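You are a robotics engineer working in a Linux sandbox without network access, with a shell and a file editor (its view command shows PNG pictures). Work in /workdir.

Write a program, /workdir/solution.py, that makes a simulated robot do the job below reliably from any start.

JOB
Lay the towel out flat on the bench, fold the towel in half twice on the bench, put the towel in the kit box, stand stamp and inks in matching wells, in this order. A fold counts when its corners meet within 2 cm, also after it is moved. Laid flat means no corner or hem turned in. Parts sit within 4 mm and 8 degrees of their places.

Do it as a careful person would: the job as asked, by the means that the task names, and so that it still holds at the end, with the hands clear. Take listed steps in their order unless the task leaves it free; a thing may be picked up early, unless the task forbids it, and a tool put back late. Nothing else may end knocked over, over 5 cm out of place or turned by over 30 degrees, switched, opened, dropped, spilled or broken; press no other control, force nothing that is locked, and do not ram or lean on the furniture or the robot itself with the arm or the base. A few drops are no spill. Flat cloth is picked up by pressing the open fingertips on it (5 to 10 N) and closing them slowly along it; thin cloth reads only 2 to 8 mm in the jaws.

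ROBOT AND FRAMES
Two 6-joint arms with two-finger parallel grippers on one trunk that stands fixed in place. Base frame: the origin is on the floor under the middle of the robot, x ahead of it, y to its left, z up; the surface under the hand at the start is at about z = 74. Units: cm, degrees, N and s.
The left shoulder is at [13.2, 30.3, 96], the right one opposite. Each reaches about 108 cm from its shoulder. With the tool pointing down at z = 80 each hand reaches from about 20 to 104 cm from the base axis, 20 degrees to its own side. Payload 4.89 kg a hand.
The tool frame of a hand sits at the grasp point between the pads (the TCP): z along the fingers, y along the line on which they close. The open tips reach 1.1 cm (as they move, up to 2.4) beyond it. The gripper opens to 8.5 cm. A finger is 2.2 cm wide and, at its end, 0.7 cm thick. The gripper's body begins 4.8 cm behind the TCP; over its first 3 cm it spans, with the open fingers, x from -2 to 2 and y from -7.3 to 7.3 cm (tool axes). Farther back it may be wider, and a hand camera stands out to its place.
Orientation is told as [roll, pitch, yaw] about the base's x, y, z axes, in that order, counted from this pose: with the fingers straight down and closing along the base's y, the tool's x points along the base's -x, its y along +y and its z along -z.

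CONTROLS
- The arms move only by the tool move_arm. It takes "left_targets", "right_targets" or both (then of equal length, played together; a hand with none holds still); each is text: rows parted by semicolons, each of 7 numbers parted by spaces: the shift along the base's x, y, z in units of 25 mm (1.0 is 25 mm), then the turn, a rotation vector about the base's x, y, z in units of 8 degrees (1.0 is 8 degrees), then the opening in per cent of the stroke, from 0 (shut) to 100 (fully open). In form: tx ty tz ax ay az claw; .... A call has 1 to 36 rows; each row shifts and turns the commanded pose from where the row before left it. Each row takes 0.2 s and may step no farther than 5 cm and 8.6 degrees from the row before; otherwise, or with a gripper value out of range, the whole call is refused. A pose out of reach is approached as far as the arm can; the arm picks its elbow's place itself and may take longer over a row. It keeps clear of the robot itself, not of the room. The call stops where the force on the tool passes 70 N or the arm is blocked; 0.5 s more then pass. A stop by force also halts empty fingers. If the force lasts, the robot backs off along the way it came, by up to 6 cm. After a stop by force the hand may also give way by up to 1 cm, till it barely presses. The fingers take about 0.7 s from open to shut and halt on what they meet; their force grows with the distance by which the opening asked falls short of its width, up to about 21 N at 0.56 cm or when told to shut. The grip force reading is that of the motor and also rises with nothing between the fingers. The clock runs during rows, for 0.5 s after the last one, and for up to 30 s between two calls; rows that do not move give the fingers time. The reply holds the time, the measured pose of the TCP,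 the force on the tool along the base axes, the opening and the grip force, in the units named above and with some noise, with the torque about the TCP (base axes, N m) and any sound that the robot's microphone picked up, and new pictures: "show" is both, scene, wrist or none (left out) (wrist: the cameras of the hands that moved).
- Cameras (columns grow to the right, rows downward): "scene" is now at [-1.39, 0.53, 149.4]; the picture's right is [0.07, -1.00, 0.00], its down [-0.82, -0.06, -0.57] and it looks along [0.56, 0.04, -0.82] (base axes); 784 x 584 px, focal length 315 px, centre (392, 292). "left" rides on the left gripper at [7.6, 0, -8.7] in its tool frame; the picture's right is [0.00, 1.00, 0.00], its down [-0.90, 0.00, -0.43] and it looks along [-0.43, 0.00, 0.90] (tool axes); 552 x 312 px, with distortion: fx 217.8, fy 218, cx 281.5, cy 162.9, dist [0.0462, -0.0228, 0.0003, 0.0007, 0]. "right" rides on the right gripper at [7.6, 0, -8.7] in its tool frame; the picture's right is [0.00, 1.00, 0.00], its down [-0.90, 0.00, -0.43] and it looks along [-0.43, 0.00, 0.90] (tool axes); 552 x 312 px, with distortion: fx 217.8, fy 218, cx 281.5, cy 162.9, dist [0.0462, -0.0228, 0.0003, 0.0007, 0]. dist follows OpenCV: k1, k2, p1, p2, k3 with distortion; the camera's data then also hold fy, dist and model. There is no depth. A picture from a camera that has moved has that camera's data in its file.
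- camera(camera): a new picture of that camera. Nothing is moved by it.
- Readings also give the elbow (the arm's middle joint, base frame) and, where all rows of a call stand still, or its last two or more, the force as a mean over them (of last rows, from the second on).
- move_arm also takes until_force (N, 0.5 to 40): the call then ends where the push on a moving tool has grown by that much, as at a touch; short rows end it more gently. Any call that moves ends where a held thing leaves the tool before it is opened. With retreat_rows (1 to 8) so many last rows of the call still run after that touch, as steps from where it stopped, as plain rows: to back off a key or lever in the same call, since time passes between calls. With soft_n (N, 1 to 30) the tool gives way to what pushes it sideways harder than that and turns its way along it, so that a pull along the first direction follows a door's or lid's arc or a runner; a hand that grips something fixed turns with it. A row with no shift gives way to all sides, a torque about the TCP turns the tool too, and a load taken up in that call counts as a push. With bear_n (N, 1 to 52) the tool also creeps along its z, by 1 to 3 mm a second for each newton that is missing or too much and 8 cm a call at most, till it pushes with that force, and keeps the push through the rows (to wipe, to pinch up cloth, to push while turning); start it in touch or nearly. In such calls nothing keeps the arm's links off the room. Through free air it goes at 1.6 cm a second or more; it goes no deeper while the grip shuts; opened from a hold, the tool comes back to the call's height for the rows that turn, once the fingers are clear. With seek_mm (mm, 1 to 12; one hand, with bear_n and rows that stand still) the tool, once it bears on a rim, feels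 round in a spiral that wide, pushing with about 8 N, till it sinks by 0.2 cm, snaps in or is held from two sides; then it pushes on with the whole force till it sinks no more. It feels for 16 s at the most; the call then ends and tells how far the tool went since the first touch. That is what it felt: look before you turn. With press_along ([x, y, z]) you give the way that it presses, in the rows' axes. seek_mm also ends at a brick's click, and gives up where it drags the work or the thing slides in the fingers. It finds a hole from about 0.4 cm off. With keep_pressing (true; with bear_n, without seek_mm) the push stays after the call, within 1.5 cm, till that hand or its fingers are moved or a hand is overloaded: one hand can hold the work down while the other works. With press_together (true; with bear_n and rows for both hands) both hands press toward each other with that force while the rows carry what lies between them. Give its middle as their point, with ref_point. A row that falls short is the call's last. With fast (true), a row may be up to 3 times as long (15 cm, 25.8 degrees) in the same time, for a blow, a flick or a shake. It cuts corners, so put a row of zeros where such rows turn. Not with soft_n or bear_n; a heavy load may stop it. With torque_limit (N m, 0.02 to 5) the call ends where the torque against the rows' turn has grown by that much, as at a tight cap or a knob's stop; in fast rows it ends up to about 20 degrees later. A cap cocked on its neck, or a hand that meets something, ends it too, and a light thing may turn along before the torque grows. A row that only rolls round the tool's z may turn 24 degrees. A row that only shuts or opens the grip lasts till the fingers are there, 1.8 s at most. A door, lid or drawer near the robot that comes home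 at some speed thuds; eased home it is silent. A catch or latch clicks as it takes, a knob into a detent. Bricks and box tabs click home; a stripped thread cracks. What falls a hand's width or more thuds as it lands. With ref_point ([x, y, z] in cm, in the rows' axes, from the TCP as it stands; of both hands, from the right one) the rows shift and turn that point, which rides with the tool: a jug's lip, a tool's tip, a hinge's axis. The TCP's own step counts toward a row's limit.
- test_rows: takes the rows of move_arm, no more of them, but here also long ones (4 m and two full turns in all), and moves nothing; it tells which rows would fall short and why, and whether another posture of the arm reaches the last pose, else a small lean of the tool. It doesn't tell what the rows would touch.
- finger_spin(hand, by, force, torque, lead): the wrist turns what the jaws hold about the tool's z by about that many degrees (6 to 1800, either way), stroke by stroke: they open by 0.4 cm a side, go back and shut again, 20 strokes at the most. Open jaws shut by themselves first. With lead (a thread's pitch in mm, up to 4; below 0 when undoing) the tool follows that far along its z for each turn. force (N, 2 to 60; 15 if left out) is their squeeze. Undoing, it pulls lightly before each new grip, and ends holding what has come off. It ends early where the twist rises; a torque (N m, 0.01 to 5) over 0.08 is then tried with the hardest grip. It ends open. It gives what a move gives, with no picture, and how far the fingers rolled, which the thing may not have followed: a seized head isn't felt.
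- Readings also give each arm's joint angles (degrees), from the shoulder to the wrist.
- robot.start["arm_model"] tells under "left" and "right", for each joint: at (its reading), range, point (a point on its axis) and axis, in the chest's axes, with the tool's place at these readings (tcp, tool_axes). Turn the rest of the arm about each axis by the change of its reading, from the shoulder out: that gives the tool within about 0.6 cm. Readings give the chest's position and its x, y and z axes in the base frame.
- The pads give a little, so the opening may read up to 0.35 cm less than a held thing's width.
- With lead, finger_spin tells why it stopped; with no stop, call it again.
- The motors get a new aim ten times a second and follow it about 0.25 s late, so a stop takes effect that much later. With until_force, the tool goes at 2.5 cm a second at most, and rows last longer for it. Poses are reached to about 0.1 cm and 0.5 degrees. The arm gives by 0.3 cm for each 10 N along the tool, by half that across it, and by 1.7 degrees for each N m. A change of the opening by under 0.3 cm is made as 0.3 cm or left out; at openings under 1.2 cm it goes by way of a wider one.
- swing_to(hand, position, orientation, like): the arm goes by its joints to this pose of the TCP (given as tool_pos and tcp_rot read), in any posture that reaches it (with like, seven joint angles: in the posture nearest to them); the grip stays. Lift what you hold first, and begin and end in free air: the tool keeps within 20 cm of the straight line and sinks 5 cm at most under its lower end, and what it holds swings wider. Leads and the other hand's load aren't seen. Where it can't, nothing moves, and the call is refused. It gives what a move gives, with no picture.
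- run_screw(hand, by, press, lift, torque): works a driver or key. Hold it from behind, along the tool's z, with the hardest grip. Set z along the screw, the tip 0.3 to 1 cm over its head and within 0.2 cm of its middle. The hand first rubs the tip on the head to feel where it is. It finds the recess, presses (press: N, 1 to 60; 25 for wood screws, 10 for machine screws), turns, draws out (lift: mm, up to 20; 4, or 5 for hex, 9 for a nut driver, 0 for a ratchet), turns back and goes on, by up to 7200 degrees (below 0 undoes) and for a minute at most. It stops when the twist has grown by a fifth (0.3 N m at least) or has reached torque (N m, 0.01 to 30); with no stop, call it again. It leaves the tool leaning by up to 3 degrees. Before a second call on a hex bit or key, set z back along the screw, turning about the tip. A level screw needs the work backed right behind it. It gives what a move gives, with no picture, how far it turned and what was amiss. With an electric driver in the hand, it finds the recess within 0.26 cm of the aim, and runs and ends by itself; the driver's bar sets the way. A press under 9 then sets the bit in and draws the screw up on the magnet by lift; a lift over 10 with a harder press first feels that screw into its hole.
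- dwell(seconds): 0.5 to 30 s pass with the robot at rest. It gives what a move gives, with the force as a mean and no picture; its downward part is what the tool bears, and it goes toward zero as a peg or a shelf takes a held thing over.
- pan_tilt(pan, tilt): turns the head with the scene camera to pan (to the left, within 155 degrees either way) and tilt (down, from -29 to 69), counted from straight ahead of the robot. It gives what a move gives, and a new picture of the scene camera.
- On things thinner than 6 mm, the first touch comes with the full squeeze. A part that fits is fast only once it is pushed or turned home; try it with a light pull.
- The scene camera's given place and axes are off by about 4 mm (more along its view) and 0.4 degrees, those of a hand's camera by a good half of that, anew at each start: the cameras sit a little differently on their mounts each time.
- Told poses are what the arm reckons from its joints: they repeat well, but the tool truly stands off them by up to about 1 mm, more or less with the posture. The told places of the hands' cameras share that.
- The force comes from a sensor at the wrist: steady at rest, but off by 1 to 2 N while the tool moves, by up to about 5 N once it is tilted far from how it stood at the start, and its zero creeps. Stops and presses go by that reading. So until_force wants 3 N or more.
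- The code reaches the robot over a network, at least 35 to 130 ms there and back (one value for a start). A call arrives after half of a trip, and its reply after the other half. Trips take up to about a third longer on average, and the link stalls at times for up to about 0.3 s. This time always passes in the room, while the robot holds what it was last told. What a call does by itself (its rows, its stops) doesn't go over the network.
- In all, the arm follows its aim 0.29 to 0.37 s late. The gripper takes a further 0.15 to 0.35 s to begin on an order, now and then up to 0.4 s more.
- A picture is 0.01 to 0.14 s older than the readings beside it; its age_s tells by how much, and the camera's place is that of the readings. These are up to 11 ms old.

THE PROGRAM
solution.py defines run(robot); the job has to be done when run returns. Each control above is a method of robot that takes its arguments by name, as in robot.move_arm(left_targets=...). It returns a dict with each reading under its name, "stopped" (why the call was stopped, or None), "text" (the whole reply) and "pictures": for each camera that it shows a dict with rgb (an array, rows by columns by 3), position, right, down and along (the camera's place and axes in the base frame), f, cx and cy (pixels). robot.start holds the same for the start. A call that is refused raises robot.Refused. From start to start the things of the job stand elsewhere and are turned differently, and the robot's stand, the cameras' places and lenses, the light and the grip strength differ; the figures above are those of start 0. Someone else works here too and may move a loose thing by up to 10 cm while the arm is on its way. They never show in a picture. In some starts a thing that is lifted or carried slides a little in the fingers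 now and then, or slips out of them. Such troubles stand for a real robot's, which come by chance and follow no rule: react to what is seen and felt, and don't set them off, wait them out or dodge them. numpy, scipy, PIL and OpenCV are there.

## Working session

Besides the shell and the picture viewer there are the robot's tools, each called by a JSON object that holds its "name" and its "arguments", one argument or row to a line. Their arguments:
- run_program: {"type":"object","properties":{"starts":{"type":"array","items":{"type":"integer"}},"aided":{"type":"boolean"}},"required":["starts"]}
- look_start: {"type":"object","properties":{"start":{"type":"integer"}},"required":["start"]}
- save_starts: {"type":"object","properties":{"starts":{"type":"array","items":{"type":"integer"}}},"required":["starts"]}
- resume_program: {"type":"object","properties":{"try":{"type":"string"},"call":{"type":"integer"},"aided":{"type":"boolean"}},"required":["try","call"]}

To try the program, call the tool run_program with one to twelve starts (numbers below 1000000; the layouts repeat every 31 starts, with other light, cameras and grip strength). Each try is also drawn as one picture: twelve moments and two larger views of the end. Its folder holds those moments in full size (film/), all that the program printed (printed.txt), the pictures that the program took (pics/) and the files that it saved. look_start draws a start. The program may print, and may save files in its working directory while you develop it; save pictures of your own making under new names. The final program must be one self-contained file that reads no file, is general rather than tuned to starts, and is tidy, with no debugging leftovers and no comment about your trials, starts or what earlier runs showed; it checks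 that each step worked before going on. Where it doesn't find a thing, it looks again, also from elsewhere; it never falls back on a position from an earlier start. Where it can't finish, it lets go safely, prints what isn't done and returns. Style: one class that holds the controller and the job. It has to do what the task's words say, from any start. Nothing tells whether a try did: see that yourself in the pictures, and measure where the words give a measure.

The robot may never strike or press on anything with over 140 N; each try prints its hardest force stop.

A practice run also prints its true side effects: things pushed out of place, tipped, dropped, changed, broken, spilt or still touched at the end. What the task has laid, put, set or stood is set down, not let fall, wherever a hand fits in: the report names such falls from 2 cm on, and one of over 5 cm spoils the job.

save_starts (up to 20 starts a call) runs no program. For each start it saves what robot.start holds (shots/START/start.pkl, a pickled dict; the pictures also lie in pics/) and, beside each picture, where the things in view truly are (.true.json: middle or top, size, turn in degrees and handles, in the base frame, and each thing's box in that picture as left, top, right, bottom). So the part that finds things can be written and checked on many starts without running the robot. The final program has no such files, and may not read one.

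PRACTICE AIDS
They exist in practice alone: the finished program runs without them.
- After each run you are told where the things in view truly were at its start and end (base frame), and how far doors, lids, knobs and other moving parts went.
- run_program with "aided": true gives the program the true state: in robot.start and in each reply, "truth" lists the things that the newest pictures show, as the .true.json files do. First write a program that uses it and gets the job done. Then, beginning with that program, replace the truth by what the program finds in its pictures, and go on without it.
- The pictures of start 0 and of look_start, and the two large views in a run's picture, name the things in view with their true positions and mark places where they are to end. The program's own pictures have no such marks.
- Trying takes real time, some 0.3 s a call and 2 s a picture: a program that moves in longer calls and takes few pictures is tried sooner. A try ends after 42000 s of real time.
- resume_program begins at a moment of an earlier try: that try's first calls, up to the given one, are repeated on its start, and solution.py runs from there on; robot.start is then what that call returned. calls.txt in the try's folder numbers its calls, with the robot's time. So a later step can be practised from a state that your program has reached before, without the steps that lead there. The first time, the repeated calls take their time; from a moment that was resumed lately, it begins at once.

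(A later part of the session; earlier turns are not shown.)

```bash
cd /workdir && cat src/00_head.py src/50_towel_hold.py | cut -c1-200 | head -c 29500
```

```text
"""Lay a towel flat, fold it twice, put it in the kit box, then seat the stamp and the inks.

Units are cm, degrees and N, in the base frame.  A hand's pose is six numbers: the point where
its shut fingertips meet, its yaw, and its lean (a level vector toward which the fingers point,
as long as the angle by which they leave the vertical).
"""
from itertools import combinations, permutations, product
from types import SimpleNamespace

import cv2
import numpy as np
from scipy import ndimage
from scipy.spatial.transform import Rotation

HANDS = ("left", "right")
SIDE = {"left": 1.0, "right": -1.0}
OTHER = {"left": "right", "right": "left"}
NEAR, FAR = -1, 1               # the towel's two long sides, and the ways toward them

BENCH_Z = 74.0
STROKE = 8.5                    # widest opening of the jaws
TIP = 2.4                       # from the TCP to the shut fingertips
CAMERA_MOUNT = (-7.6, 0.0, 8.7 + TIP)   # a hand's camera, from its fingertips
FINGERTIP_HALVES = (0.9, 0.5)   # of the end face of the shut fingers
WRIST_RANGE = 168.0
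MAX_LEAN = 42.0                 # at the bench; with more, the forearm comes down on things
TRUNK_FRONT = 26.0              # a wrist stays ahead of this
NEAREST_HOLD = 32.0             # a crease is carried no nearer to an arm's base
ARM_GAP = 2.5                   # least room between the two arms
ROOM = (15.0, 135.0, -105.0, 115.0)     # x and y bounds of the bench map
WOOD = np.array([1.17, 1.0, 0.815])     # the bench's colour in a balanced picture
WOOD_WARMTH = 0.35

TOWEL_LONG, TOWEL_SHORT = 47.3, 34.4
TOWEL_AREA = TOWEL_LONG * TOWEL_SHORT
TOWEL_DIAGONAL = float(np.hypot(TOWEL_LONG, TOWEL_SHORT))
PAD_LONG, PAD_SHORT = TOWEL_LONG / 2, TOWEL_SHORT / 2      # the towel, folded twice
FIRM = 0.135                    # jaws narrower than this hold cloth by its very edge
DOUBLED = 0.225                 # jaws wider than this hold more than one layer
FOURFOLD = 0.285                # jaws wider than this hold four layers
WEDGED = 0.62                   # jaws wider than this have cloth standing across them
OUTLINE_STEP = 0.2
PATCH = np.array(list(product(np.linspace(-0.5, 0.5, 9), repeat=2)))    # points all over a unit square
BITES = (2.6, 3.0, 3.8, 4.8)    # how much of a corner a pinch takes in, try after try
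TRAIL_WIDTHS = (7, 10, 13, 14, 14, 12, 10, 8, 6)    # room beside a trailed towel, tail to head
FLING = ((-24, 0), (-16, 0), (-8, 0), (0, 0), (0, -2), (-7, -9), (-14, -17), (-17, -20))    # ahead, up
HOVER = 0.12                    # of a smoothing finger above the cloth
GRIP_INSET = 2.2                # of a pinch from the end of a crease
HEM_INSET = 0.7                 # the same where the fingers have to catch two loose hems
UNDERLAP = {1: 0.4, 2: -0.8, 4: 0.0}    # by how much the lower half is made longer than the upper
RIDGE_OPENING, WIDE_OPENING, RIDGE_FORCE = 4.6, 8.2, 10
CREASE_BITES = {1: 2.3, 2: 2.2, 4: 6.3}     # how much of a crease is in the jaws, by the towel's layers
PAD_THICKNESS = 0.4
ROUGH_TOLERANCE, STRIP_TOLERANCE, PAD_TOLERANCE = 3.0, 2.0, 2.0
DABS = np.arange(-6.6, 6.7, 2.2)            # along each half of the first fold
DAB_INSET = 1.3                 # of a dab from the edge of a fold
TAUTNESS = 0.014                # by this share a carried crease is stretched
BAY_REACH = 6.8                 # from the middle of the bay to where the crease is let go
BRINK_ROOM = 28.0               # cloth can hang before a bench that is this far from the robot
# How a lifted crease comes down.  Each stage gives the way still to go and the height, both as
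# a share of the hanging length and some cm, and then the tilt of the hands.
OVER_BRINK = ((1, 7, 1, 2, 0), (1, 6, 0.45, 0, 0), (0.6, 3, 0.37, 0, 20), (0.25, 3, 0, 2.5, 30), (0, 0, 0, 1.3, 30))
OVER_WALL = ((1, 7, 1, 1.5, 0), (1, 0, 1, -0.5, 0), (0.2, 0, 0.36, 0, 0), (0, -0.8, 0, 1.3, 0), (0, 0, 0, 1.3, 30))
WITH_SWING = ((1, 15, 1, 2, 0), (1, -3, 1, -6, 15), (0, 0, 0, 1.2, 30))
SWING = ((0.39, 0), (0, 0), (0.5, 0.125), (1, 1))      # shares ahead and down

WELL_PITCH, STAMP_PITCH = 5.4, 5.8
WELL_Z = BENCH_Z + 2.3          # top of the insert that holds the wells
RING_RADIUS = 2.47
CAP_RADIUS = 1.8
POT_HEIGHT = 4.9
STAMP_SIDE, BLOCK_HEIGHT, STAMP_HEIGHT = 3.8, 2.7, 6.3
KNOB_RADIUS = 1.28
TRAY_Z = BENCH_Z + 0.5          # floor of the tray, and of the box
BOX_HALF, BOX_DEPTH = 14.5, 3.1
BAY_HALVES = np.array([13.8, 10.5])     # of the box's compartment for the towel
INKS = ("red", "yellow", "green", "blue")
PART_HEIGHT = {"stamp": STAMP_HEIGHT, **dict.fromkeys(INKS, POT_HEIGHT)}
GRIP_HEIGHT = {"stamp": BLOCK_HEIGHT, **dict.fromkeys(INKS, 2.4)}    # fingertips above a part's foot


class KitJob:
    """Controls the two arms and carries out the job."""

    def __init__(self, robot):
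        self.robot = robot
        self.state = dict(robot.start)
        self.opening = {hand: self.state[hand + "_grip_width"] for hand in HANDS}
        self.arms = {hand: self.measure_arm(robot.start["arm_model"][hand]) for hand in HANDS}
        self.mount_error = {"left": np.zeros(3), "right": np.zeros(3), "scene": np.zeros(3)}
        self.wood_seen = {camera: [] for camera in self.mount_error}
        self.bench = None
        self.box = None
        self.box_home = None
        self.parts = {}
        self.done = []
        self.site = None
        self.towel_near = None
        self.misses = []
        self.laid = []

    # ------------------------------------------------------------------ small geometry

    @staticmethod
    def changed(record, **fields):
        return SimpleNamespace(**{**vars(record), **fields})

    @staticmethod
    def unit(vector):
        vector = np.asarray(vector, float)
        return vector / np.maximum(np.linalg.norm(vector, axis=-1, keepdims=True), 1e-9)

    @staticmethod
    def heading(vector):
        return float(np.degrees(np.arctan2(vector[1], vector[0])))

    @staticmethod
    def toward(degrees):
        return np.array([np.cos(np.radians(degrees)), np.sin(np.radians(degrees))])

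    @staticmethod
    def leftward(vector):
        return np.array([-vector[1], vector[0]])

    @staticmethod
    def wrap(degrees, period=360.0):
        return (degrees + period / 2) % period - period / 2

    @staticmethod
    def gap(a, b):
        return float(np.linalg.norm(np.asarray(a)[:2] - np.asarray(b)[:2]))

    @staticmethod
    def at(point, z, yaw, lean=(0.0, 0.0)):
        return np.array([point[0], point[1], z, yaw, lean[0], lean[1]], float)

    @staticmethod
    def shifted(pose, by=(0.0, 0.0), z=None):
        pose = np.array(pose, float)
        pose[:2] += by
        if z is not None:
            pose[2] = z
        return pose

    @staticmethod
    def raised(pose, by):
        return pose + [0, 0, by, 0, 0, 0]

    def arc(self, first, last, profile):
        """Poses between two others, each given by its share of the way and its height."""
        return [self.shifted(first + share * (last - first), z=BENCH_Z + height)
                for share, height in profile]

    # ------------------------------------------------------------------ handling cloth

    def plan_grips(self, tips, bite=BITES[0], held=None):
        """The best way to pinch a tip with each of these hands, beside those `held`; or None."""
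        options = {hand: list(self.grips_on(hand, tip, bite)) for hand, tip in tips.items()}
        options.update({hand: [grip] for hand, grip in (held or {}).items()})
        return self.cheapest(options, bite + 0.8)

    def grips_on(self, hand, tip, bite):
        """The ways to pinch a tip that leave the wrist free to turn it as far as planned.

        One finger stands on the cloth and the other sweeps the tip toward it.
        """
        now, hem = self.pose(hand)[3], tip.hem
        for swing in (0, 15, -15, 30, -30, 42, -42):
            out = self.toward(self.heading(tip.out) + swing)
            across, turns, slant = self.leftward(out), np.zeros(2), 0.0
            if hem:
                slant = np.clip(np.degrees(np.arcsin(SIDE[hand] * out @ hem.left)), 0, 60)
                turns += hem.turn + self.wrap(self.heading(hem.out) - self.heading(out))
                turns[1] += hem.way * SIDE[hand] * slant
            inset = 2.2 * np.sin(np.radians(swing)) * min(abs(swing) / 45, 1)
            middle = tip.point + inset * across - (bite - 0.8) / 2 * out
            for pose in self.stances(hand, middle, out, 2.0, bite + 0.8):
                twist = abs(self.posture(hand, pose).twist + turns).max()
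                if twist < WRIST_RANGE:
                    cost = (abs(swing) / 30 + (np.hypot(*pose[4:6]) / 30) ** 2 + twist / 600
                            + abs(pose[3] - now) / 900)
                    yield SimpleNamespace(pose=pose, out=out, bite=bite, cost=cost, tip=tip, slant=slant,
                                          hung_yaw=pose[3] + turns[0], last_yaw=pose[3] + turns[1])

    def was_laid(self, tip):
        return any(self.gap(tip.point, place) < 6.5 for place in self.laid)

    def stances(self, hand, middle, out, roll, opening, ways=(1,)):
        """The poses that set both fingertips on the bench round a point, one further `out`.

        They lean across the jaws, away from the arm's base (way 1) or toward it (way -1).
        """
        feet = middle + np.outer((-1, 0, 1), (opening / 2 + 0.4) * out)
        if self.footing(feet) < 1.7:
            return
        outward = self.leftward(out)
        outward *= np.sign(outward @ (middle - self.arms[hand].base[:2]))
        for yaw, way in product(self.heading(out) + np.array([-90, 90]), ways):
            lean, across = 0 if way > 0 else 7, way * outward
            while lean < MAX_LEAN:
                heel = min(lean / 12, 1.0) * across
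                pose = self.at(middle + heel, BENCH_Z, yaw, lean * across - roll * out)
                easy = self.comfortable(hand, self.shifted(pose, z=BENCH_Z + 2))
                if easy and self.headroom(pose, opening) > 0.5:
                    yield self.unwound(hand, pose)
                lean += 7 if easy or way < 0 or not lean else 2

    def close_up(self, grips):
        """For each hand, a closer look at the tip that it is about to pinch."""
        poses = {hand: self.viewpoint(hand, grip.tip.point - grip.tip.out, 22, [grip.pose[3]])
                 for hand, grip in grips.items()}
        self.travel(poses, over=BENCH_Z + 8, opening=STROKE)
        return {hand: self.same_tip(self.silhouette([self.picture(hand)], grip.tip.point, 13, 0.07),
                                    grip.tip) for hand, grip in grips.items()}

    def same_tip(self, shape, tip, within=4.0):
        """A tip seen before, moved to where a closer view shows it."""
        tips = [other for other in (self.tips_of(shape) if shape else [])
                if self.gap(other.point, tip.point) < within and other.out @ tip.out > 0.2]
        if not tips:
            raise RuntimeError("the towel is not where it was")
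        same = min(tips, key=lambda other: other.blunt + self.gap(other.point, tip.point) / 3)
        return self.changed(tip, point=same.point, out=tip.out if same.out @ tip.out > 0.85 else same.out)

    def pinch(self, grips, thickness=0.0):
        """Press the open fingertips on the cloth and shut them, the inner one staying in place."""
        self.touch_down({hand: grip.pose for hand, grip in grips.items()},
                        {hand: grip.bite + 0.8 for hand, grip in grips.items()})
        force, rows = (10, 10) if thickness else (8, 7)
        self.stroke({hand: grip.out for hand, grip in grips.items()}, 0.0, force, (4, rows, 3),
                    thickness)
        self.lift(grips, 1.5, step=1.0)

    def touch_down(self, poses, openings):
        """Bring the hands over these poses and lower each until its fingertips rest there."""
        self.opening.update(openings)
        self.travel({hand: self.shifted(pose, z=BENCH_Z + 2.8) for hand, pose in poses.items()},
                    over=BENCH_Z + 9)
        self.settle(poses)

    def settle(self, poses):
        for hand, pose in poses.items():
            self.move({hand: [self.shifted(pose, z=BENCH_Z - 1.2)]}, step=0.4, ease=1, until_force=3.5)

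    def stroke(self, ways, opening, force, timing, thickness=0.0):
        """Bear on the cloth and move the jaws, one finger staying put and one going its way.

        `timing` counts the rows before, during and after the jaws' motion.
        """
        before, during, after = timing
        rows = {}
        for hand, way in ways.items():
            widths = np.linspace(self.opening[hand], opening, during + 1)
            widths = np.pad(widths, (before, after), "edge")
            shifts = widths / 2 - 0.005 * (-1) ** np.arange(len(widths))
            sinking = self.shortening(np.maximum(widths, widths[0]))
            changes = np.column_stack([np.outer(shifts, way), -sinking, 0 * widths,
                                       -np.outer(self.roll_over(thickness, widths), way)])
            rows[hand] = self.rows_along(hand, self.pose(hand) + changes - changes[0])
            rows[hand][:, 6] = 100 * widths[1:] / STROKE
            self.opening[hand] = opening
        if self.send(rows, bear_n=force)["stopped"] and during > 3:
            self.opening.update({hand: self.width(hand) for hand in ways})
            self.stroke(ways, opening, force, (before, during - 2, after), thickness)

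    @staticmethod
    def roll_over(step, opening):
        """The roll that sets the outer fingertip lower than the inner one by this step."""
        return np.minimum(np.degrees(step / (opening + 0.7)), 16 * abs(step))

    @staticmethod
    def shortening(opening):
        """How far the fingertips draw back as the jaws open."""
        return 1.3 * (np.maximum(opening, 0) / STROKE) ** 2.5

    def lift(self, hands, by, **options):
        return self.move({hand: [self.raised(self.pose(hand), by)] for hand in hands}, **options)

    def holding(self):
        return [hand for hand in HANDS if self.opening[hand] == 0 and self.width(hand) > 0.06]

    def carry(self, paths, **options):
        """A move with cloth in the hands, which must still be there afterwards."""
        self.go(paths, **options)
        if set(paths) - set(self.holding()):
            raise RuntimeError("the towel slipped from a hand")

    def laying_pose(self, hand, point, z, yaw, out):
        """A pose for setting an edge down with the fingers sloping along the cloth."""
        other, now = OTHER[hand], self.posture(hand, self.pose(hand)).twist
        beside = self.shifted(self.risen(other, z), point - self.pose(hand)[:2], z)
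        for slope in (35, 28, 20, 10, 0):
            pose = self.leaned(hand, self.at(point, z, yaw, -slope * out))
            twist = now + self.wrap(self.posture(hand, pose).twist - now)
            excess = twist - np.clip(twist, -WRIST_RANGE, WRIST_RANGE)
            pose[3] -= excess
            if (abs(excess) < 12 and not self.posture(hand, pose).cramped
                    and not self.overhang(hand, self.shifted(pose, 2.5 * out))
                    and self.room_between({hand: pose, other: beside}) > ARM_GAP
                    and min(self.headroom(self.shifted(pose, by), 1.6) for by in (0, 2 * out)) > 0.7):
                break
        return pose

    def release(self, outs, draw=3.5):
        """Open the hands and draw them out from under the cloth."""
        self.set_jaws(outs, 1.6)
        poses = {hand: self.pose(hand) for hand in outs}
        self.move({hand: [self.shifted(pose, (draw - 1) * outs[hand], pose[2] + 0.5),
                          self.shifted(pose, draw * outs[hand], pose[2] + 3),
                          self.at(pose[:2] + draw * outs[hand], BENCH_Z + 8, pose[3])]
                   for hand, pose in poses.items()}, step=2.5)
        self.shake_off(outs)

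    def release_corners(self, hem, ahead):
        """Let go of two laid corners; one whose tip is doubled under is left standing."""
        outs = {hand: self.toward(self.pose(hand)[3] + 90) for hand in HANDS}
        outs = {hand: hem.way * np.sign(out @ ahead) * out for hand, out in outs.items()}
        self.laid = [self.pose(hand)[:2] + 1.3 * outs[hand] for hand in HANDS]
        tucked = [hand for hand in HANDS if self.width(hand) > DOUBLED and hem.way == hem.side]
        if tucked:
            self.move({hand: [self.at(self.pose(hand)[:2] + 0.7 * outs[hand], BENCH_Z + 0.5,
                                      self.pose(hand)[3])] for hand in tucked})
        self.release({hand: out * (hand not in tucked) for hand, out in outs.items()})

    def shake_off(self, hands):
        """Open wide before rising, so that no cloth stays draped on a finger."""
        self.set_jaws(hands, STROKE)
        self.lift(hands, 5)

    def put_down(self):
        """Lower whatever cloth is held onto the bench and take the hands away."""
        poses = {hand: self.pose(hand) for hand in self.holding()}
        if any(pose[2] > BENCH_Z + (20 if self.elbow_room(pose[:2]) > 22 else 5) for pose in poses.values()):
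            self.heap(max(poses, key=self.width))
        elif poses:
            self.move({hand: [self.shifted(pose, z=max(self.ground(pose, 3.0), BENCH_Z) + 3)]
                       for hand, pose in poses.items()}, step=3.0)
        self.set_jaws(HANDS, 3.0)
        self.move({hand: [self.risen(hand, BENCH_Z + 8)] for hand in HANDS})
        self.shake_off(HANDS)

    def heap(self, hand):
        """Carry the towel in one hand to the nearest free part of the bench, and lower it there."""
        pose, points = self.risen(hand, BENCH_Z + 52), self.bench.grid.points[..., :2]
        cost = np.linalg.norm(points - pose[:2], axis=2)
        cost += 9 * np.maximum(16 - np.minimum(self.bench.clear, self.bench.inside), 0)
        for arm in (self.arms["left"], self.arms[hand]):
            cost += 9 * np.maximum(abs(np.linalg.norm(points - arm.base[:2], axis=2) - 65) - 25, 0)
        self.towel_near = points.reshape(-1, 2)[cost.argmin()]
        path = [pose, *(self.at(self.towel_near, z, pose[3]) for z in (pose[2], BENCH_Z + 4))]
        self.set_jaws([OTHER[hand]], STROKE)
        self.make_way(hand, path)
        self.move({hand: path}, step=3.0, ease=6)

    # ------------------------------------------------------------------ laying the towel flat

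    def lay_flat(self):
        """Work on the towel until its outline is the whole rectangle, and give that outline.

        What is folded on top is scooped outward; what is tucked under comes on top when the
        towel is turned over.
        """
        areas, tolerance = [], 0.95
        for _ in range(30):
            try:
                shape = self.find_towel()
                if self.lies_open(shape):
                    shape, flat = self.smooth_out(shape, tolerance)
                    if flat:
                        return self.square_up(shape)
                    tolerance = min(tolerance + 0.05, 1.3)
                areas.append(shape.area)
                stuck = len(areas) > 4 and max(areas[-4:]) < 1.03 * max(areas[:-4])
                pairs = [] if stuck and shape.area < 0.9 * TOWEL_AREA else self.likely_pairs(shape)
                if (pairs and pairs[0].doubt < 3 and not self.best_pair(pairs[:1])
                        and any(self.tug(shape, tip) for tip in pairs[0].ends)):
                    continue
                grips = self.best_pair(pairs)
                if grips:
                    self.spread(grips)
                else:
                    areas = []
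                    self.draw_out(shape)
            except RuntimeError:
                self.put_down()
        raise RuntimeError("the towel would not lie flat")

    def lies_open(self, shape):
        sides, corners = self.misfit(shape, TOWEL_SHORT, TOWEL_LONG)
        return sides < 3.6 and corners < 4.2

    def draw_out(self, shape):
        """Take the likeliest corner in the left hand and trail the towel out from it."""
        def cost(grip):
            return (grip.tip.angle / 30 + 0.3 * grip.cost + 2 * self.misses_at(grip.tip)
                    - self.gap(grip.tip.point, shape.centre) / 8)

        grips = [grip for tip in self.tips_of(shape) if self.clearance(tip.point) > 1.5
                 for grip in self.grips_on("left", tip, BITES[0])]
        if grips:
            self.take({"left": min(grips, key=cost)}, (3.4, 4.2, 5.4))
            self.trail()
        else:
            self.fetch(shape)

    def fetch(self, shape):
        """Take the towel by its middle and set it down where its corners can be got at."""
        grips = [SimpleNamespace(hand=hand, pose=pose, out=out, bite=6.0)
                 for hand in HANDS for out in self.toward(np.arange(0, 180, 30)).T
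                 for pose in self.stances(hand, shape.centre, out, 0.0, 6.8)]
        grip = min(grips, key=lambda grip: np.hypot(*grip.pose[4:6]) + abs(grip.pose[3]) / 30, default=None)
        if grip is None:
            raise RuntimeError("the towel is out of reach")
        self.make_way(grip.hand, [grip.pose, self.raised(grip.pose, 45)])
        self.pinch({grip.hand: grip})
        self.lift([grip.hand], 45, step=3.0)
        self.put_down()

    def misses_at(self, tip):
        return sum(self.gap(tip.point, point) < 3 for point in self.misses)

    def take(self, grips, bites=BITES):
        """Look closely and pinch, again where a hand gets no firm hold.  Gives the grips made."""
        held = {}
        for bite in bites:
            self.misses += [grip.tip.point for hand, grip in grips.items() if hand not in held]
            tips = self.close_up({hand: grip for hand, grip in grips.items() if hand not in held})
            grips = self.plan_grips(tips, bite, held) or self.plan_grips(
                {hand: self.changed(tip, point=tip.point - tip.out) for hand, tip in tips.items()}, bite, held)
            if grips is None:
                self.misses += 3 * [tip.point for tip in tips.values()]
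                break
            self.pinch({hand: grips[hand] for hand in tips})
            held = {hand: grip for hand, grip in grips.items() if self.width(hand) > FIRM}
            if len(held) == len(grips):
                self.misses = []
                return grips
            self.release({hand: grip.out for hand, grip in grips.items() if hand not in held})
        raise RuntimeError("a corner could not be pinched")

    def trail(self):
        """Let the towel hang from the left hand, then lay it in a line toward the right one."""
        def merit(line):
            spans = {hand: np.linalg.norm(line - arm.base[:2], axis=1)
                     for hand, arm in self.arms.items()}
            room = np.minimum(self.clearance(line), self.on_bench(line) + 1) - TRAIL_WIDTHS
            return 0.25 * self.gap(line[0], line[-1]) + min(
                2, room.min(), 90 - spans["left"][0], 95 - spans["left"][-1], 95 - spans["right"][-1])

        heads = [self.on_site(ahead, left) for ahead in (-9, -4, 1, 6) for left in (-29, -25, -21)]
        ways = [length * self.toward(self.site.angle + turn)
                for turn in (90, 80, 100, 70, 110, 60, 50) for length in (57, 52, 46)]
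        tail, *_, head = max((np.linspace(head + way, head, len(TRAIL_WIDTHS))
                              for way in ways for head in heads), key=merit)
        start = self.pose("left")
        yaw = start[3] + np.clip(self.wrap(self.heading(head - tail) + 90 - start[3], 180), -60, 60)
        yaw = np.clip(yaw, -130, 110)
        high = BENCH_Z + TOWEL_DIAGONAL + 8
        rise = [self.shifted(start, z=high), self.at(tail, high, yaw), self.at(tail, high - 8, yaw)]
        self.make_way("left", rise + [self.at(head, BENCH_Z + 1.5, yaw)])
        self.carry({"left": rise}, step=4.0, ease=6)
        self.carry({"left": [self.at(head, BENCH_Z + 1.5, yaw)]}, step=3.0, ease=5)
        self.release({"left": self.unit(head - tail)})
        self.towel_near, self.laid = self.site.centre, [head]

    def plan_pair(self, tips, way):
        """Grips on the two ends of what may be a hem, to lay it near or far; or None."""
        left = self.unit(tips["left"].point - tips["right"].point)
        ahead = -self.leftward(left)
        side = FAR if (tips["left"].out + tips["right"].out) @ ahead > 0 else NEAR
        hem = SimpleNamespace(left=left, out=side * ahead, side=side, way=way,
                              turn=self.wrap(self.heading(self.site.left) - self.heading(left)))
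        return self.plan_grips({hand: self.changed(tip, hem=hem) for hand, tip in tips.items()})

    def doubt(self, shape, first, second):
        """How unlikely two tips are to be the ends of a long hem or, less useful, of a diagonal."""
        span, share = self.gap(first.point, second.point), shape.area / TOWEL_AREA
        beside = (shape.outline - first.point) @ self.leftward(self.unit(second.point - first.point))
        as_hem = (max(TOWEL_LONG - 4 - span, 3 * (span - TOWEL_LONG - 0.5), 0) / 4
                  + max(min(beside.max(), -beside.min()) - 3, 0) / (16 if share > 0.5 else 6)
                  + 1.6 * (0.7 - self.runs_with_weave(shape, first.point, second.point))
                  + 2 * (share < 0.33))
        as_diagonal = 1.7 + 2 * (share > 0.5) + max(TOWEL_DIAGONAL - 7 - span, 0) / 4
        return min(as_hem, as_diagonal) + sum(0.8 * tip.blunt + 0.2 * self.misses_at(tip)
                                              for tip in (first, second))

    def likely_pairs(self, shape):
        """Pairs of tips to spread the towel by, the most promising first; rather not those just laid."""
        pairs, wide_open = [], shape.area > 0.65 * TOWEL_AREA
        for ends in combinations([tip for tip in self.tips_of(shape) if tip.angle < 147], 2):
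            first, second = (tip.point for tip in ends)
            if (self.gap(first, second) > TOWEL_SHORT + 3
                    or wide_open and abs((first - second) @ self.site.left) > TOWEL_SHORT - 2):
                nearness = (shape.centre - (first + second) / 2) @ self.site.ahead
                doubt = self.doubt(shape, *ends) + wide_open * nearness / 20
                pairs.append(SimpleNamespace(ends=ends, doubt=doubt + 1.5 * all(map(self.was_laid, ends))))
        return sorted(pairs, key=lambda pair: pair.doubt)

    def best_pair(self, pairs):
        """Grips on the most promising pair of tips that the hands can take; or None."""
        best, least = None, 4.5
        for pair in pairs:
            for left, right in permutations(pair.ends):
                if pair.doubt > least or self.unit(left.point - right.point) @ self.site.left < -0.2:
                    continue
                grips = self.plan_pair({"left": left, "right": right}, NEAR)
                if grips:
                    cost = pair.doubt + 0.1 * sum(grip.cost for grip in grips.values())
                    if cost < least:
                        best, least = grips, cost
        return best

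    def tug(self, shape, tip):
        """Draw a tip toward the site if no hand has room or reach for it.  True if that was done."""
        reach = min(self.gap(tip.point, arm.base) for arm in self.arms.values())
        if (self.elbow_room(tip.point + tip.out) > 3 and reach < 95) or self.misses_at(tip) > 1:
            return False
        self.misses.append(tip.point)
        way = self.unit(self.site.centre - tip.point)
        for depth, share, hand in product((13, 9), (0.0, 0.5, 1.0), HANDS):
            track = tip.point + depth * self.unit((1 - share) * way - share * tip.out) + np.outer((0, 6), way)
            if (cv2.pointPolygonTest(np.float32(shape.outline), tuple(track[0]), True) > 3
                    and self.elbow_room(track).min() > 3 and self.shove({hand: track})):
                return True
        return False

    def tauten(self, most, shares):
        """Draw the hands apart until the cloth pulls.  Gives the span at which it is just taut."""
        across = (self.pose("left") - self.pose("right"))[:2]
        extra = most * self.unit(across) - across
        self.move({hand: [self.shifted(self.pose(hand), SIDE[hand] * share * extra)]
                   for hand, share in shares.items()},
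                  step=0.4 * max(shares.values()) ** 1.5, ease=1, until_force=3)
        return self.gap(*map(self.pose, HANDS)) - 1.2

    def spread(self, grips):
        """Hang the towel from two corners, pull it taut, and lay it on the site."""
        grips = self.take(grips)
        hem, starts = grips["left"].tip.hem, {hand: self.pose(hand) for hand in HANDS}
        span = self.gap(*starts.values()) - 1.5
        aside, paths = min(span - TOWEL_LONG + 5, 0) / 2, {}
        for hand, grip in grips.items():
            hung = self.at(self.on_site(0, aside + SIDE[hand] * span / 2), BENCH_Z, grip.hung_yaw)
            paths[hand] = self.arc(starts[hand], hung, ((0.2, 20), (1, TOWEL_SHORT + 4)))
        self.carry(paths, step=3.5, ease=6)
        span = self.tauten(TOWEL_DIAGONAL, {"left": 1.0, "right": 0.0})
        if self.holding() == ["left"] or (span < TOWEL_SHORT and len(self.holding()) == 2):
            self.set_jaws(["right"], STROKE)
            self.trail()
            return
        berth = self.berth(grips, span)
        self.fling(grips, span, berth)
        for hand, grip in grips.items():
            places = berth.middle + SIDE[hand] * np.outer(np.arange(span / 2, 12, -0.5), berth.left)
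            out = -self.toward(self.heading(berth.ahead) - SIDE[hand]
```

```bash
cd /workdir && cat src/00_head.py src/50_towel_hold.py | cut -c1-200 | tail -c +29400; cat src/55_smooth.py
```

```text
pan / 2, 12, -0.5), berth.left)
            out = -self.toward(self.heading(berth.ahead) - SIDE[hand] * grip.slant)
            place = next((place for place in places if self.elbow_room(place + 3 * out) > 2.6), places[-1])
            last = self.laying_pose(hand, place, BENCH_Z + 1.0, grip.last_yaw + berth.turn, out)
            free = self.clearance(np.linspace(self.pose(hand), last, 12)[4:]).min() > 2.0
            paths[hand] = self.arc(self.pose(hand), last, ((0.89, 3.0) if free else (1, 8.0), (1, 1.0)))
        self.carry(paths, step=2.5, ease=3)
        self.release_corners(hem, berth.ahead)
        self.towel_near = self.site.centre
        if span < TOWEL_LONG and hem.side == FAR:
            self.iron([SimpleNamespace(point=place, size=1.0, out=self.unit(SIDE[hand] * berth.left - berth.ahead))
                       for hand, place in zip(HANDS, self.laid)])

    def berth(self, grips, span):
        """Where to lay the line between the hands: a hem on the site, a diagonal where it has room."""
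        def placed(drop, turn=0, ahead=0, left=0):
            angle = self.site.angle + turn
            return SimpleNamespace(middle=self.on_site(ahead, left) + (PAD_SHORT - drop) * self.toward(angle),
                                   ahead=self.toward(angle), left=self.toward(angle + 90), turn=turn, drop=drop)

        def trouble(berth):
            margins = []
            for hand, grip in grips.items():
                tips = berth.middle + [SIDE[hand] * (span / 2 + 2.5) * berth.left,
                                       SIDE[hand] * 9 * berth.left + berth.drop * berth.ahead]
                twist = self.posture(hand, self.at(tips[0], BENCH_Z, 0.0)).twist + grip.last_yaw + berth.turn
                margins += [*self.elbow_room(tips) - 4, (WRIST_RANGE - abs(twist)) / 2,
                            *0.6 * (102 - np.linalg.norm(tips - self.arms[hand].base[:2], axis=1))]
            return np.exp(-0.6 * np.array(margins)).sum() + abs(berth.turn) / 60

        if span < TOWEL_LONG:
            return placed(TOWEL_SHORT - 2.2)
        return min((placed(TOWEL_AREA / TOWEL_DIAGONAL, *change)
                    for change in product(range(-28, 15, 7), range(-6, 10, 3), range(-6, 10, 3))), key=trouble)

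    def fling(self, grips, span, berth):
        """Swing the hanging towel out and back down, so that its free hem lands trailing."""
        reach = min(berth.drop + 6.5, self.bench.depth - 8 - berth.middle @ self.bench.back)
        paths = {}
        for hand, grip in grips.items():
            place = berth.middle + reach * berth.ahead + SIDE[hand] * (span - 0.6) / 2 * berth.left
            farthest = self.allowed(hand, self.at(place, BENCH_Z + berth.drop + 4.3, grip.hung_yaw + berth.turn))
            paths[hand] = [self.raised(self.shifted(farthest, ahead * berth.ahead), up) for ahead, up in FLING]
        self.carry({hand: path[:1] for hand, path in paths.items()}, step=3.0, ease=5)
        self.play({hand: self.pose(hand) + path[1:] - path[0] for hand, path in paths.items()},
                  [1] * (len(FLING) - 1), fast=True)


    # ------------------------------------------------------------------ smoothing

    def smooth_out(self, shape, tolerance):
        """Sweep out turned edges while that helps.  Gives the outline, and whether it is flat."""
        if not self.well_placed(shape) and self.slide(shape):
            shape = self.find_towel()
        totals = [np.inf, np.inf]
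        while True:
            shape = self.scan(shape)
            if not self.lies_open(shape):
                return shape, False
            flaws = [flaw for flaw in self.flaws_of(shape) if flaw.size > 0.75]
            flat = all(flaw.size < tolerance for flaw in flaws)
            totals.append(sum(flaw.size for flaw in flaws))
            if not flaws or totals[-1] > 0.8 * totals[-2 if flat else -3]:
                return shape, flat
            self.iron(flaws)

    def square_up(self, shape):
        """Stretch the shorter diagonal of a towel that is pulled askew.  Gives its new outline."""
        for _ in range(3):
            corners = self.box_round(shape).corners
            short, long = sorted((corners[[0, 2]], corners[[1, 3]]), key=lambda ends: self.gap(*ends))
            skew, way = self.gap(*long) - self.gap(*short), self.unit(short[0] - short[1])
            if skew < 0.6 or not any(
                    self.shove({hand: end + SIDE[hand] * np.outer([-inset, 0.45 + 0.4 * skew - inset], way)
                                for hand, end in zip(HANDS, short)}, rows=5) for inset in (4.5, 8, 12)):
                break
            shape = self.scan(shape)
        return shape

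    def well_placed(self, shape):
        """Whether an open towel lies clear on the bench, with room for the hands at its corners."""
        room = min(self.clearance(shape.outline).min(), self.on_bench(shape.outline).min() - 1)
        return self.gap(shape.centre, self.site.centre) < 1.5 or (
            room > 1.0 and all(self.plan_pair(pair, -side) for side, pair in self.corners_of(shape).items()))

    def flaws_of(self, shape):
        """Where an open towel's corners and sides should end, which way, and how much they lack."""
        box = self.box_round(shape)
        lacks = np.maximum(np.tile([TOWEL_SHORT, TOWEL_LONG], 2) - box.sides - 0.6, 0)
        for i, (corner, size) in enumerate(zip(box.corners, box.missing)):
            along = self.unit(box.corners[i - 3] - corner)
            out = -self.leftward(along)
            crease = shape.outline[np.linalg.norm(shape.outline - corner, axis=1) < 1.1 * size + 0.1]
            yield SimpleNamespace(point=corner, size=size,
                                  out=self.unit(corner - crease.mean(axis=0) + 0.3 * (out - along)))
            way, notch = ((shape.outline - corner) @ np.column_stack([along, -out])).T
            lack = np.interp(way, [0, box.sides[i]], [lacks[i - 1], lacks[i - 3]])
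            ends = np.linspace(5, box.sides[i] - 5, 3 + i % 2)
            for first, last in zip(ends, ends[1:]):
                own = (way > first) & (way < last) & (notch < 12)
                worst = np.argmax(np.where(own, notch - 0.05 * abs(way - (first + last) / 2), -np.inf))
                yield SimpleNamespace(point=corner + way[worst] * along + lack[worst] * out, out=out,
                                      size=0.7 * (notch[worst] + lack[worst]))

    def pressings(self, hand, points):
        """The ways for the shut fingertips to go from point to point on the bench without turning."""
        now, heading = self.pose(hand)[3], self.heading(points[1] - points[0])
        lean = 1.05 * max((self.leaned(hand, self.at(point, BENCH_Z + 2, 0.0))[4:6] for point in points),
                          key=np.linalg.norm)
        for turn in (-90, 90, 0, 180):
            pose = self.unwound(hand, self.at(points[0], BENCH_Z, heading + turn, lean))
            pose[2] += abs(self.turn_of(pose).as_matrix()[2, :2]) @ FINGERTIP_HALVES
            last = self.shifted(pose, points[1] - points[0])
            if all(self.comfortable(hand, end, 0.4) and self.headroom(end, 0.0) > 0.6
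                   for end in (pose, last)):
                yield SimpleNamespace(pose=pose, last=last,
                                      cost=(turn % 180 == 0) + abs(pose[3] - now) / 300)

    def iron(self, flaws):
        """Share flaws out between the hands, and work on two at a time where there is room."""
        queues = {hand: [] for hand in HANDS}
        for flaw in flaws:
            leftish = (flaw.point - self.site.centre) @ self.site.left > 0
            for hand in HANDS if leftish else HANDS[::-1]:
                stands = list(self.ironing_stands(hand, flaw))
                if stands:
                    queues[hand].append(stands)
                    break
        while any(queues.values()):
            options = {hand: queue[0] for hand, queue in queues.items() if queue}
            stands = self.cheapest(options, STROKE) or self.cheapest(dict([options.popitem()]), STROKE)
            self.iron_at(stands)
            for hand in stands:
                queues[hand].pop(0)

    def ironing_stands(self, hand, flaw):
        """The poses in which a hand's wide open fingers straddle a turned edge."""
        crease, behind = flaw.point - flaw.size * flaw.out, max(3.7 - flaw.size, flaw.size - 1.2)
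        for swing in (0, 20, -20, 38, -38):
            out = self.toward(self.heading(flaw.out) + swing)
            for pose in self.stances(hand, crease - behind * out, out, 0.0, 6.0):
                cost = abs(swing) + np.hypot(*pose[4:6]) + abs(pose[3] - self.pose(hand)[3]) / 30
                yield SimpleNamespace(pose=pose, out=out, cost=cost, flaw=flaw)

    def iron_at(self, stands):
        """Pin the cloth with one finger, and sweep it outward with the other."""
        roll = self.roll_over(-HOVER, 1.2)
        self.touch_down({hand: stand.pose - [*3.0 * stand.out, 0, 0, *roll * stand.out]
                         for hand, stand in stands.items()}, dict.fromkeys(stands, 1.2))
        self.stroke({hand: stand.out for hand, stand in stands.items()}, 7.2, 5, (1, 8, 4), -HOVER)
        self.lift(stands, 7, step=1.5, opening=STROKE)

    def slide(self, shape):
        """Press on both ends of the open towel and slide it onto the site.  False if it can't."""
        corners = self.box_round(shape).corners
        middle, left = corners.mean(axis=0), self.unit([1, 1, -1, -1] @ corners)
        leading = np.sign((self.site.centre - middle) @ self.site.ahead)
        for lead, half in product((9 * leading, 0, -9 * leading), (18, 13)):
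            if self.shove({hand: [middle - lead * self.leftward(left) + SIDE[hand] * half * left,
                                  self.on_site(lead, SIDE[hand] * half)] for hand in HANDS}):
                self.laid = [self.on_site(*np.array([-self.leftward(left), left]) @ (place - middle))
                             for place in self.laid]
                self.towel_near = self.site.centre
                return True
        return False

    def shove(self, tracks, rows=13):
        """Press shut fingertips on the cloth and slide them from point to point, if the arms can."""
        stands = self.cheapest({hand: list(self.pressings(hand, track)) for hand, track in tracks.items()}, 0.0)
        if stands:
            self.travel({hand: self.raised(stand.pose, 0.9) for hand, stand in stands.items()},
                        over=BENCH_Z + 8, opening=0.0)
            self.play({hand: self.pose(hand) + np.outer([0, 1, 1], stand.last - stand.pose)
                       for hand, stand in stands.items()}, [4, rows, 1], bear_n=4, press_along=[0, 0, -1])
            self.lift(stands, 7)
        return bool(stands)
```

```bash
cd /workdir && cat dev/build.sh dev/harness.py dev/gaps.py dev/z.py dev/v.py dev/x.py
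```

```text
#!/bin/bash
# usage: build.sh [wrapper files]
cd /workdir; cat src/*.py > dev/core.py; cat dev/core.py "$@" > solution.py; python3 -m py_compile solution.py
python3 -c "import runpy; runpy.run_path(\"/workdir/solution.py\")"

import builtins, pickle, time, sys, traceback
np.set_printoptions(precision=1, suppress=True, linewidth=200)
def log(*a):
    with open('log.txt','a') as f: builtins.print(*a,file=f)
def r1(v): return np.round(np.asarray(v,float),1).tolist()
class Dev(KitJob):
    def __init__(self, robot):
        super().__init__(robot); self.n=0; self.truth={}; self.t0=time.time(); self.note(robot.start,'start')
    def note(self,r,control):
        for t in r.get('truth') or []: self.truth[t['name']+('_top' if 'top' in t else '')]=t
        with open('states.pkl','ab') as f: pickle.dump((self.n,control,{k:v for k,v in self.state.items() if k not in('pictures','truth')},dict(self.truth),dict(self.mount_error)),f)
    limit=1000
    def call(self, control, **kw):
        if self.state['time']-self.robot.start['time']>self.limit: raise TimeoutError('late')
        names=[f.name for f in traceback.extract_stack()[:-1] if f.name not in('call','send','move','go','run','<module>','<dictcomp>','<listcomp>','picture','wrapper') and hasattr(self,f.name)]
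        try: r=super().call(control,**kw)
        except self.robot.Refused as e:
            log('REFUSED',control,'/'.join(names),str(e)[:200]); raise
        self.n+=1; self.note(r,control); s=self.state
        hands=[h for h in HANDS if h+'_targets' in kw]
        log(f"{self.n} t{s['time']:.0f} r{time.time()-self.t0:.0f}",'/'.join(names[-3:]),kw.get('camera',''),*[f"{h[0]}{r1(self.pose(h))} F{r1(s[h+'_force'])} w{s[h+'_grip_width']}".replace(', ',',') for h in hands],(r.get('stopped') or '')[:90] if hands else '')
        if 'seek_mm' in kw: log('   ',[l for l in r['text'].split('\n') if 'touch' in l or 'felt' in l or 'drag' in l])
        if getattr(self,'watch',None) and hands: t=self.truth[self.watch]; log('      ',t['centre'],t['yaw'],t['tilt'],self.truth['kit box']['centre'],self.truth['kit box']['yaw'],np.round(self.pose('right'),2).tolist(),s['right_torque'])
        return r
    def tw(self,tag=''):
        t=self.truth.get('towel')
        if t: log('   TOWEL',tag,str(t['own_corners']).replace(', ',','),t['lies_open'],t['top_z'])
    def keep(self,name,obj):
        pickle.dump(obj,open(name+'.pkl','wb'))
def guarded(f):
    def run(robot):
        j=Dev(robot)
        try: f(j)
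        except Exception: log(traceback.format_exc()); print('EXC',traceback.format_exc().split(chr(10))[-2][-90:])
    return run
def traced(name):
    f=getattr(KitJob,name)
    def wrapper(self,*a,**k):
        self.keep('ctx%03d'%self.n,{x:v for x,v in vars(self).items() if x in('bench','box','box_home','parts','site','towel_near','mount_error','done','laid','wood_seen')}) if name in('find_towel',) else None
        n0=self.n
        try: r=f(self,*a,**k)
        except RuntimeError as e: log('>>',name,'FAILED at',self.n,str(e)[:90]); raise
        if name in('find_towel','scan'):
            b=self.box_round(r); t=self.truth.get('towel',{})
            if b and t and r.area>1400:
                K=np.array(t['own_corners']); W=self.unit(np.roll(b.corners,-1,0)-b.corners); o=[]
                for i,c in enumerate(b.corners):
                    k=K[np.linalg.norm(K[:,:2]-c,axis=1).argmin()]; o.append(r1([(k[:2]-c)@W[i],-(k[:2]-c)@W[i-1],k[2]-74.1,b.missing[i]]))
                log('>> CORN',name,self.n,str(o).replace(' ',''))
            log('>> SEEN',self.n,'area',round(r.area/16.27),'true',t.get('lies_open'),*([b.sides,b.missing,round(b.stray,1)] if b else []),'Z',*([np.array(t['own_corners'])[:,2]-74.1,np.linalg.norm(np.diff(np.array(t['own_corners']+t['own_corners'][:1])[:,:2],axis=0),axis=1)] if t else []))
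            self.draw(r,f'v{self.n:03d}')
        elif name=='pinch':
            K=np.array(self.truth['towel']['own_corners']) if 'towel' in self.truth else np.zeros((1,3)); out=[]
            for h,g in a[0].items():
                d=K-self.pose(h)[:3]; i=np.linalg.norm(d,axis=1).argmin()
                out+=[h[0],'w',self.width(h),'c%d'%i,np.array([d[i,:2]@g.out,d[i,:2]@self.leftward(g.out),d[i,2]]),'lean',round(np.hypot(*g.pose[4:6])),'sl',round(getattr(g,'slant',0)),'sw',round(self.wrap(self.heading(g.out)-self.heading(getattr(g,'tip',g).out)))]
            log('>> pinch',self.n,*out)
        elif name in('release','put_down'): self.tw()
        if name=='iron_at': log('>> SCOOP',n0,self.n,*[f"{h[0]} {r1(f.flaw.point)} {round(self.heading(f.out))} {f.flaw.size:.1f}".replace(', ',',') for h,f in a[0].items()],'passes',None)
        if name=='spread': log('>> spread',self.n,'side',a[0]['left'].tip.hem.side,'way',a[0]['left'].tip.hem.way)
        if name=='tauten': log('>> span',round(r,1))
        if name in('trail','put_down','slide'): log('>>',name,'done',self.n)
        return r
    setattr(Dev,name,wrapper)
for name in('find_towel','pinch','release','spread','draw_out','trail','put_down','slide','iron_at','scan','tauten'): traced(name)
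def _sil(self,pictures,*a):
    self.last=pictures; return KitJob.silhouette(self,pictures,*a)
def _draw(self,shape,name):
    g=self.grid_around(shape.centre,36,0.2,74.25); W=0; I=0
    for p in self.last:
        rgb,v=self.sample(p,g.points); ray=g.points-p.position; w=(v*(ray[...,2]**2/(ray**2).sum(2))**16)[...,None]; W=W+w; I=I+w*rgb
    im=np.clip(I/(W+1e-30),0,255).astype(np.uint8)[::-1,::-1,::-1].copy()
    px=lambda p:tuple(int(round(v)) for v in (len(im)-1-(np.asarray(p)[:2]-g.origin)/g.cell)[::-1])
    for p,c in zip(shape.outline[::4],shape.cut[::4]): cv2.circle(im,px(p),0,(0,0,255) if c else (0,255,0))
    for t in self.tips_of(shape):
        if t.angle<140: cv2.putText(im,str(round(t.angle)),px(t.point+3*t.out+[-1,2]),0,.35,(0,0,160))
    for i,c in enumerate(self.truth.get('towel',{}).get('own_corners',[])): cv2.circle(im,px(c),3,(255,0,255))
    cv2.putText(im,name,(3,12),0,.45,(0,0,0)); cv2.imwrite(name+'.png',im)
Dev.silhouette=_sil; Dev.draw=_draw
def resumed(f):
    """for resume_program: finds the earlier try by its start state and restores the job's memory"""
    def run(robot):
        import zlib,base64
        saved=pickle.loads(zlib.decompress(base64.b64decode(SAVED)))
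        key=min(saved,key=lambda k:abs(saved[k][0]['time']-robot.start['time'])*0.05+np.linalg.norm(np.subtract(saved[k][0]['left_tool_pos'],robot.start['left_tool_pos']))+np.linalg.norm(np.subtract(saved[k][0]['right_tool_pos'],robot.start['right_tool_pos'])))
        st,ctx=saved[key]
        robot.start.setdefault('arm_model',st['arm_model'])
        for k,v in st.items(): robot.start.setdefault(k,v)
        j=Dev(robot); vars(j).update(ctx); j.key=key; j.box_home=ctx.get('box_home',j.box.centre); log('>> resumed',key)
        j.bench.grid=j.grid(ROOM,0.5,BENCH_Z); j.bench.inside=np.minimum(np.float32(j.bench.inside),j.bench.grid.points[...,0]-20); j.bench.clear=np.float32(j.bench.clear)
        for h in HANDS:
            if j.width(h)<1: j.opening[h]=0.0
        try: f(j)
        except Exception: log(traceback.format_exc()); print('EXC',traceback.format_exc().split(chr(10))[-2][-90:])
    return run
def gaps(j,tag):
    if 'towel' not in j.truth: return
    K=np.array(j.truth['towel']['own_corners']); d=lambda a,b:round(float(np.linalg.norm(K[a]-K[b])),1)
    A=np.array([[*j.site.ahead,0],[*j.site.left,0],[0,0,1]]); low=K[:,2].argmin()
    log('>> GAP',tag,j.n,'03/12',d(0,3),d(1,2),*(['01/23',d(0,1),d(2,3),'02/13',d(0,2),d(1,3),str(r1((K-[*K[low,:2],74.1])@A.T)).replace(' ','')] if d(0,1)<25 else [r1(A@(K[0]-K[3])),r1(A@(K[1]-K[2]))]),'top',round(j.truth['towel']['top_z']-74,1))

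Dev.phase=''; ROUGH_TOLERANCE=STRIP_TOLERANCE=PAD_TOLERANCE=9; Dev.inner=None
F_=lambda v:' '.join('%4.1f'%x for x in v)
def C_(j): return np.array(j.truth['towel']['own_corners'])
def K_(j,tag):
    if 'towel' not in j.truth: return
    k=C_(j); p=j.plan; c=p.crease
    if j.phase=='f1':
        w=j.toward(p.berth.heading); A=np.array([[*w,0],[*j.leftward(w),0],[0,0,1]]); D=(k[::-1]-k)[j.inner]; s=str(r1(D@A.T)).replace(' ',''); D=D[None]
    else:
        k=k[j.order]; D=k[:,None]-k[None]; m=(j.pose('left')+j.pose('right'))/2
        if tag=='hang': u=j.unit((j.pose('left')-m)[:2]); q=np.c_[m[2]-k[:,2],abs((k[:,:2]-m[:2])@u)+8.6]
        else:
            o,w=(c.middle,j.toward(c.heading)) if tag in('pin','start') else (p.berth.end,j.toward(p.berth.heading)); q=abs((k[:,:2]-o)@np.c_[w,j.leftward(w)])+[0,8.6]
        d=q-q.mean(0); d=q-q[1:3].mean(0); s='len %s out %s at %s'%(F_(d[:,0]),F_(d[:,1]),F_(q[1:3].mean(0)))+(' z '+F_(k[:,2]-74.1) if tag!='hang' else '')
    log('>> K',j.phase+'.'+tag,j.n,s,'| %.1f/%.1f'%(np.linalg.norm(D[...,:2],axis=2).max(),np.linalg.norm(D,axis=2).max()),'| top',round(j.truth['towel']['top_z']-74,1),'w',*[j.width(h) for h in HANDS])
    if tag=='see' and np.linalg.norm(D[...,:2],axis=2).max()>3.2: j.bad=True
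def around(name,pre=None,post=None):
    f=getattr(Dev,name)
    def wrapper(self,*a,**k):
        if pre: pre(self,*a)
        r=f(self,*a,**k)
        if post: post(self,r,*a)
        return r
    setattr(Dev,name,wrapper)
I_=lambda v:str(np.round(v).astype(int).tolist()).replace(' ','')
def _pick(j,p,grasp):
    c=p.crease; j.phase={1:'f1',2:'f2',4:'bx'}[c.layers]; j.plan=p; j.leg=0; H=p.holds
    log('>> PLAN '+{OVER_BRINK:'brink',OVER_WALL:'wall',WITH_SWING:'swing'}.get(p.berth.profile,'down')+' %s>%s c%.1f sense %d/%d span %.1f drop %.1f'%(r1([*c.middle,c.heading]),I_([*p.berth.end,p.berth.heading]),p.cost,p.sense,c.sense,c.span,c.drop),*[I_([H[0][h].turn,H[0][h].lean,H[-1][h].lean,H[-1][h].tilt]) for h in HANDS])
    if 'towel' in j.truth:
        j.picture('scene'); under=(C_(j)[:,:2]-c.middle)@j.toward(c.heading)*p.sense>0
        if c.layers==1: j.inner=under
        if c.layers==2: j.order=[int(np.argmax((j.inner==i)&(under==b))) for i,b in((0,1),(1,1),(1,0),(0,0))]; K_(j,'start')
around('pick_up',_pick,lambda j,*a:j.phase!='f1' and K_(j,'pin'))
def _post(j,*a):
    if j.phase in('f2','bx') and j.leg==0: K_(j,'hang')
    j.leg=1
around('carry',None,_post)
def _seen(j,s,*a):
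    j.bad=False; K_(j,'see'); b=j.box_round(s); j.keep('shape%03d'%j.n,dict(tag=j.phase,outline=s.outline,cut=s.cut,truth=j.truth.get('towel'),end=j.plan.berth.end,heading=j.plan.berth.heading))
    if b: log('>> V',j.phase,j.n,'sides',F_(b.sides),'miss',F_(b.missing),'stray %.1f'%b.stray,'area %.0f'%s.area,'cut',s.cut.sum(),*(['depth %.1f'%j.depth_in_bay(s.outline).min()] if j.phase=='bx' else []))
    if j.bad: raise RuntimeError('truly bad')
around('checked',_seen)
def folds(j,shape):
    j.call('pan_tilt',pan=j.heading(j.site.centre+j.box.centre),tilt=48.)
    j.box_towel(j.fold_across(j.fold_lengthwise(shape))); log('>> BOXED',j.n,round(j.state['time']))
@guarded
def run(j):
    j.var=int(abs(j.robot.start['pictures']['scene']['position'][0])*100+.5)%len(VARS); log('>> VAR',j.var); exec(VARS[j.var][1],globals())
    j.survey(); log('>> @site',j.site.centre,j.site.angle)
    try:
        j.phase=''; shape=j.lay_flat(); log('>> FLAT',j.n,'%d'%j.state['time']); folds(j,shape)
    except RuntimeError as e: log('>> ERR',j.n,str(e)[:100])
    except Late: log('>> ERR late')
class Late(Exception): pass
def _limited(self,*a):
    if not self.phase and self.state['time']>FLAT_BY: raise Late()
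FLAT_BY=230
around('find_towel',_limited)
around('stroke',None,lambda j,r,w,*a:j.phase in('f2',) and [j.picture(h) for h in w])
def _skew(j,s,*a):
    b=j.box_round(s); k=C_(j)
    if b: log('>> SKEW',j.n,'seen %+.1f %+.1f'%(j.gap(*b.corners[[0,2]])-58.49,j.gap(*b.corners[[1,3]])-58.49),'true %+.1f %+.1f'%(j.gap(k[0],k[2])-58.49,j.gap(k[1],k[3])-58.49),'top %.1f'%(j.truth['towel']['top_z']-74),'miss',F_(b.missing))
around('scan',None,_skew)
def _layers(j,poses,way):
    a,b=sorted(HANDS,key=lambda h:poses[h][:2]@j.leftward(way))
    def ga(*hs): j.pinch_ridge({h:poses[h] for h in hs},way)
    exec(VARS[j.var][0],dict(globals(),**locals()))
    j.go({h:[j.shifted(poses[h],z=79)] for h in HANDS},step=1.); j.picture(b); j.picture(a); log('>> LIFTED',j.n,b,j.width(b),j.width(a))
Dev.pinch_layers=_layers
Dev.limit=760
FLAT_BY=450
VARS=[('ga(b); ga(a)',''),('ga(a,b)','')]
AGAIN=400
@guarded
def run(j):
    j.survey(); log('>> @site',j.site.centre,j.site.angle)
    try:
        while j.state['time']<AGAIN:
            j.phase=''; shape=j.lay_flat(); log('>> FLAT',j.n,'%d'%j.state['time'])
            try: folds(j,shape)
            except RuntimeError as e:
                log('>> ERR',j.n,str(e)[:100]); j.phase=''; j.put_down()
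    except Late: log('>> ERR late')
    for name in('stamp',*INKS):
        n=j.n
        try: j.seat(name); j.done.append(name); r='ok'
        except RuntimeError as e: r=str(e)[:80]
        t=[v for k,v in j.truth.items() if name in k][0]; b=j.truth['kit box']; d=np.subtract(t['centre'],b['centre'])[:2]; u=j.toward(b['yaw']+90)
        log('>> PART',name,n,j.n,'%d'%j.state['time'],r,'off %.2f %.2f'%(d@u-dict(stamp=11,red=5.2,yellow=-.2,green=-5.5,blue=-10.9)[name],d@j.leftward(u)+10.87),t['centre'][2],t['tilt'],round(j.wrap(t['yaw']-b['yaw'],90)))
class Late(Exception): pass
def _limited(self,*a):
    if self.state['time']>(800 if self.phase else 620): raise Late()
around('find_towel',_limited)
Dev.limit=1100
```

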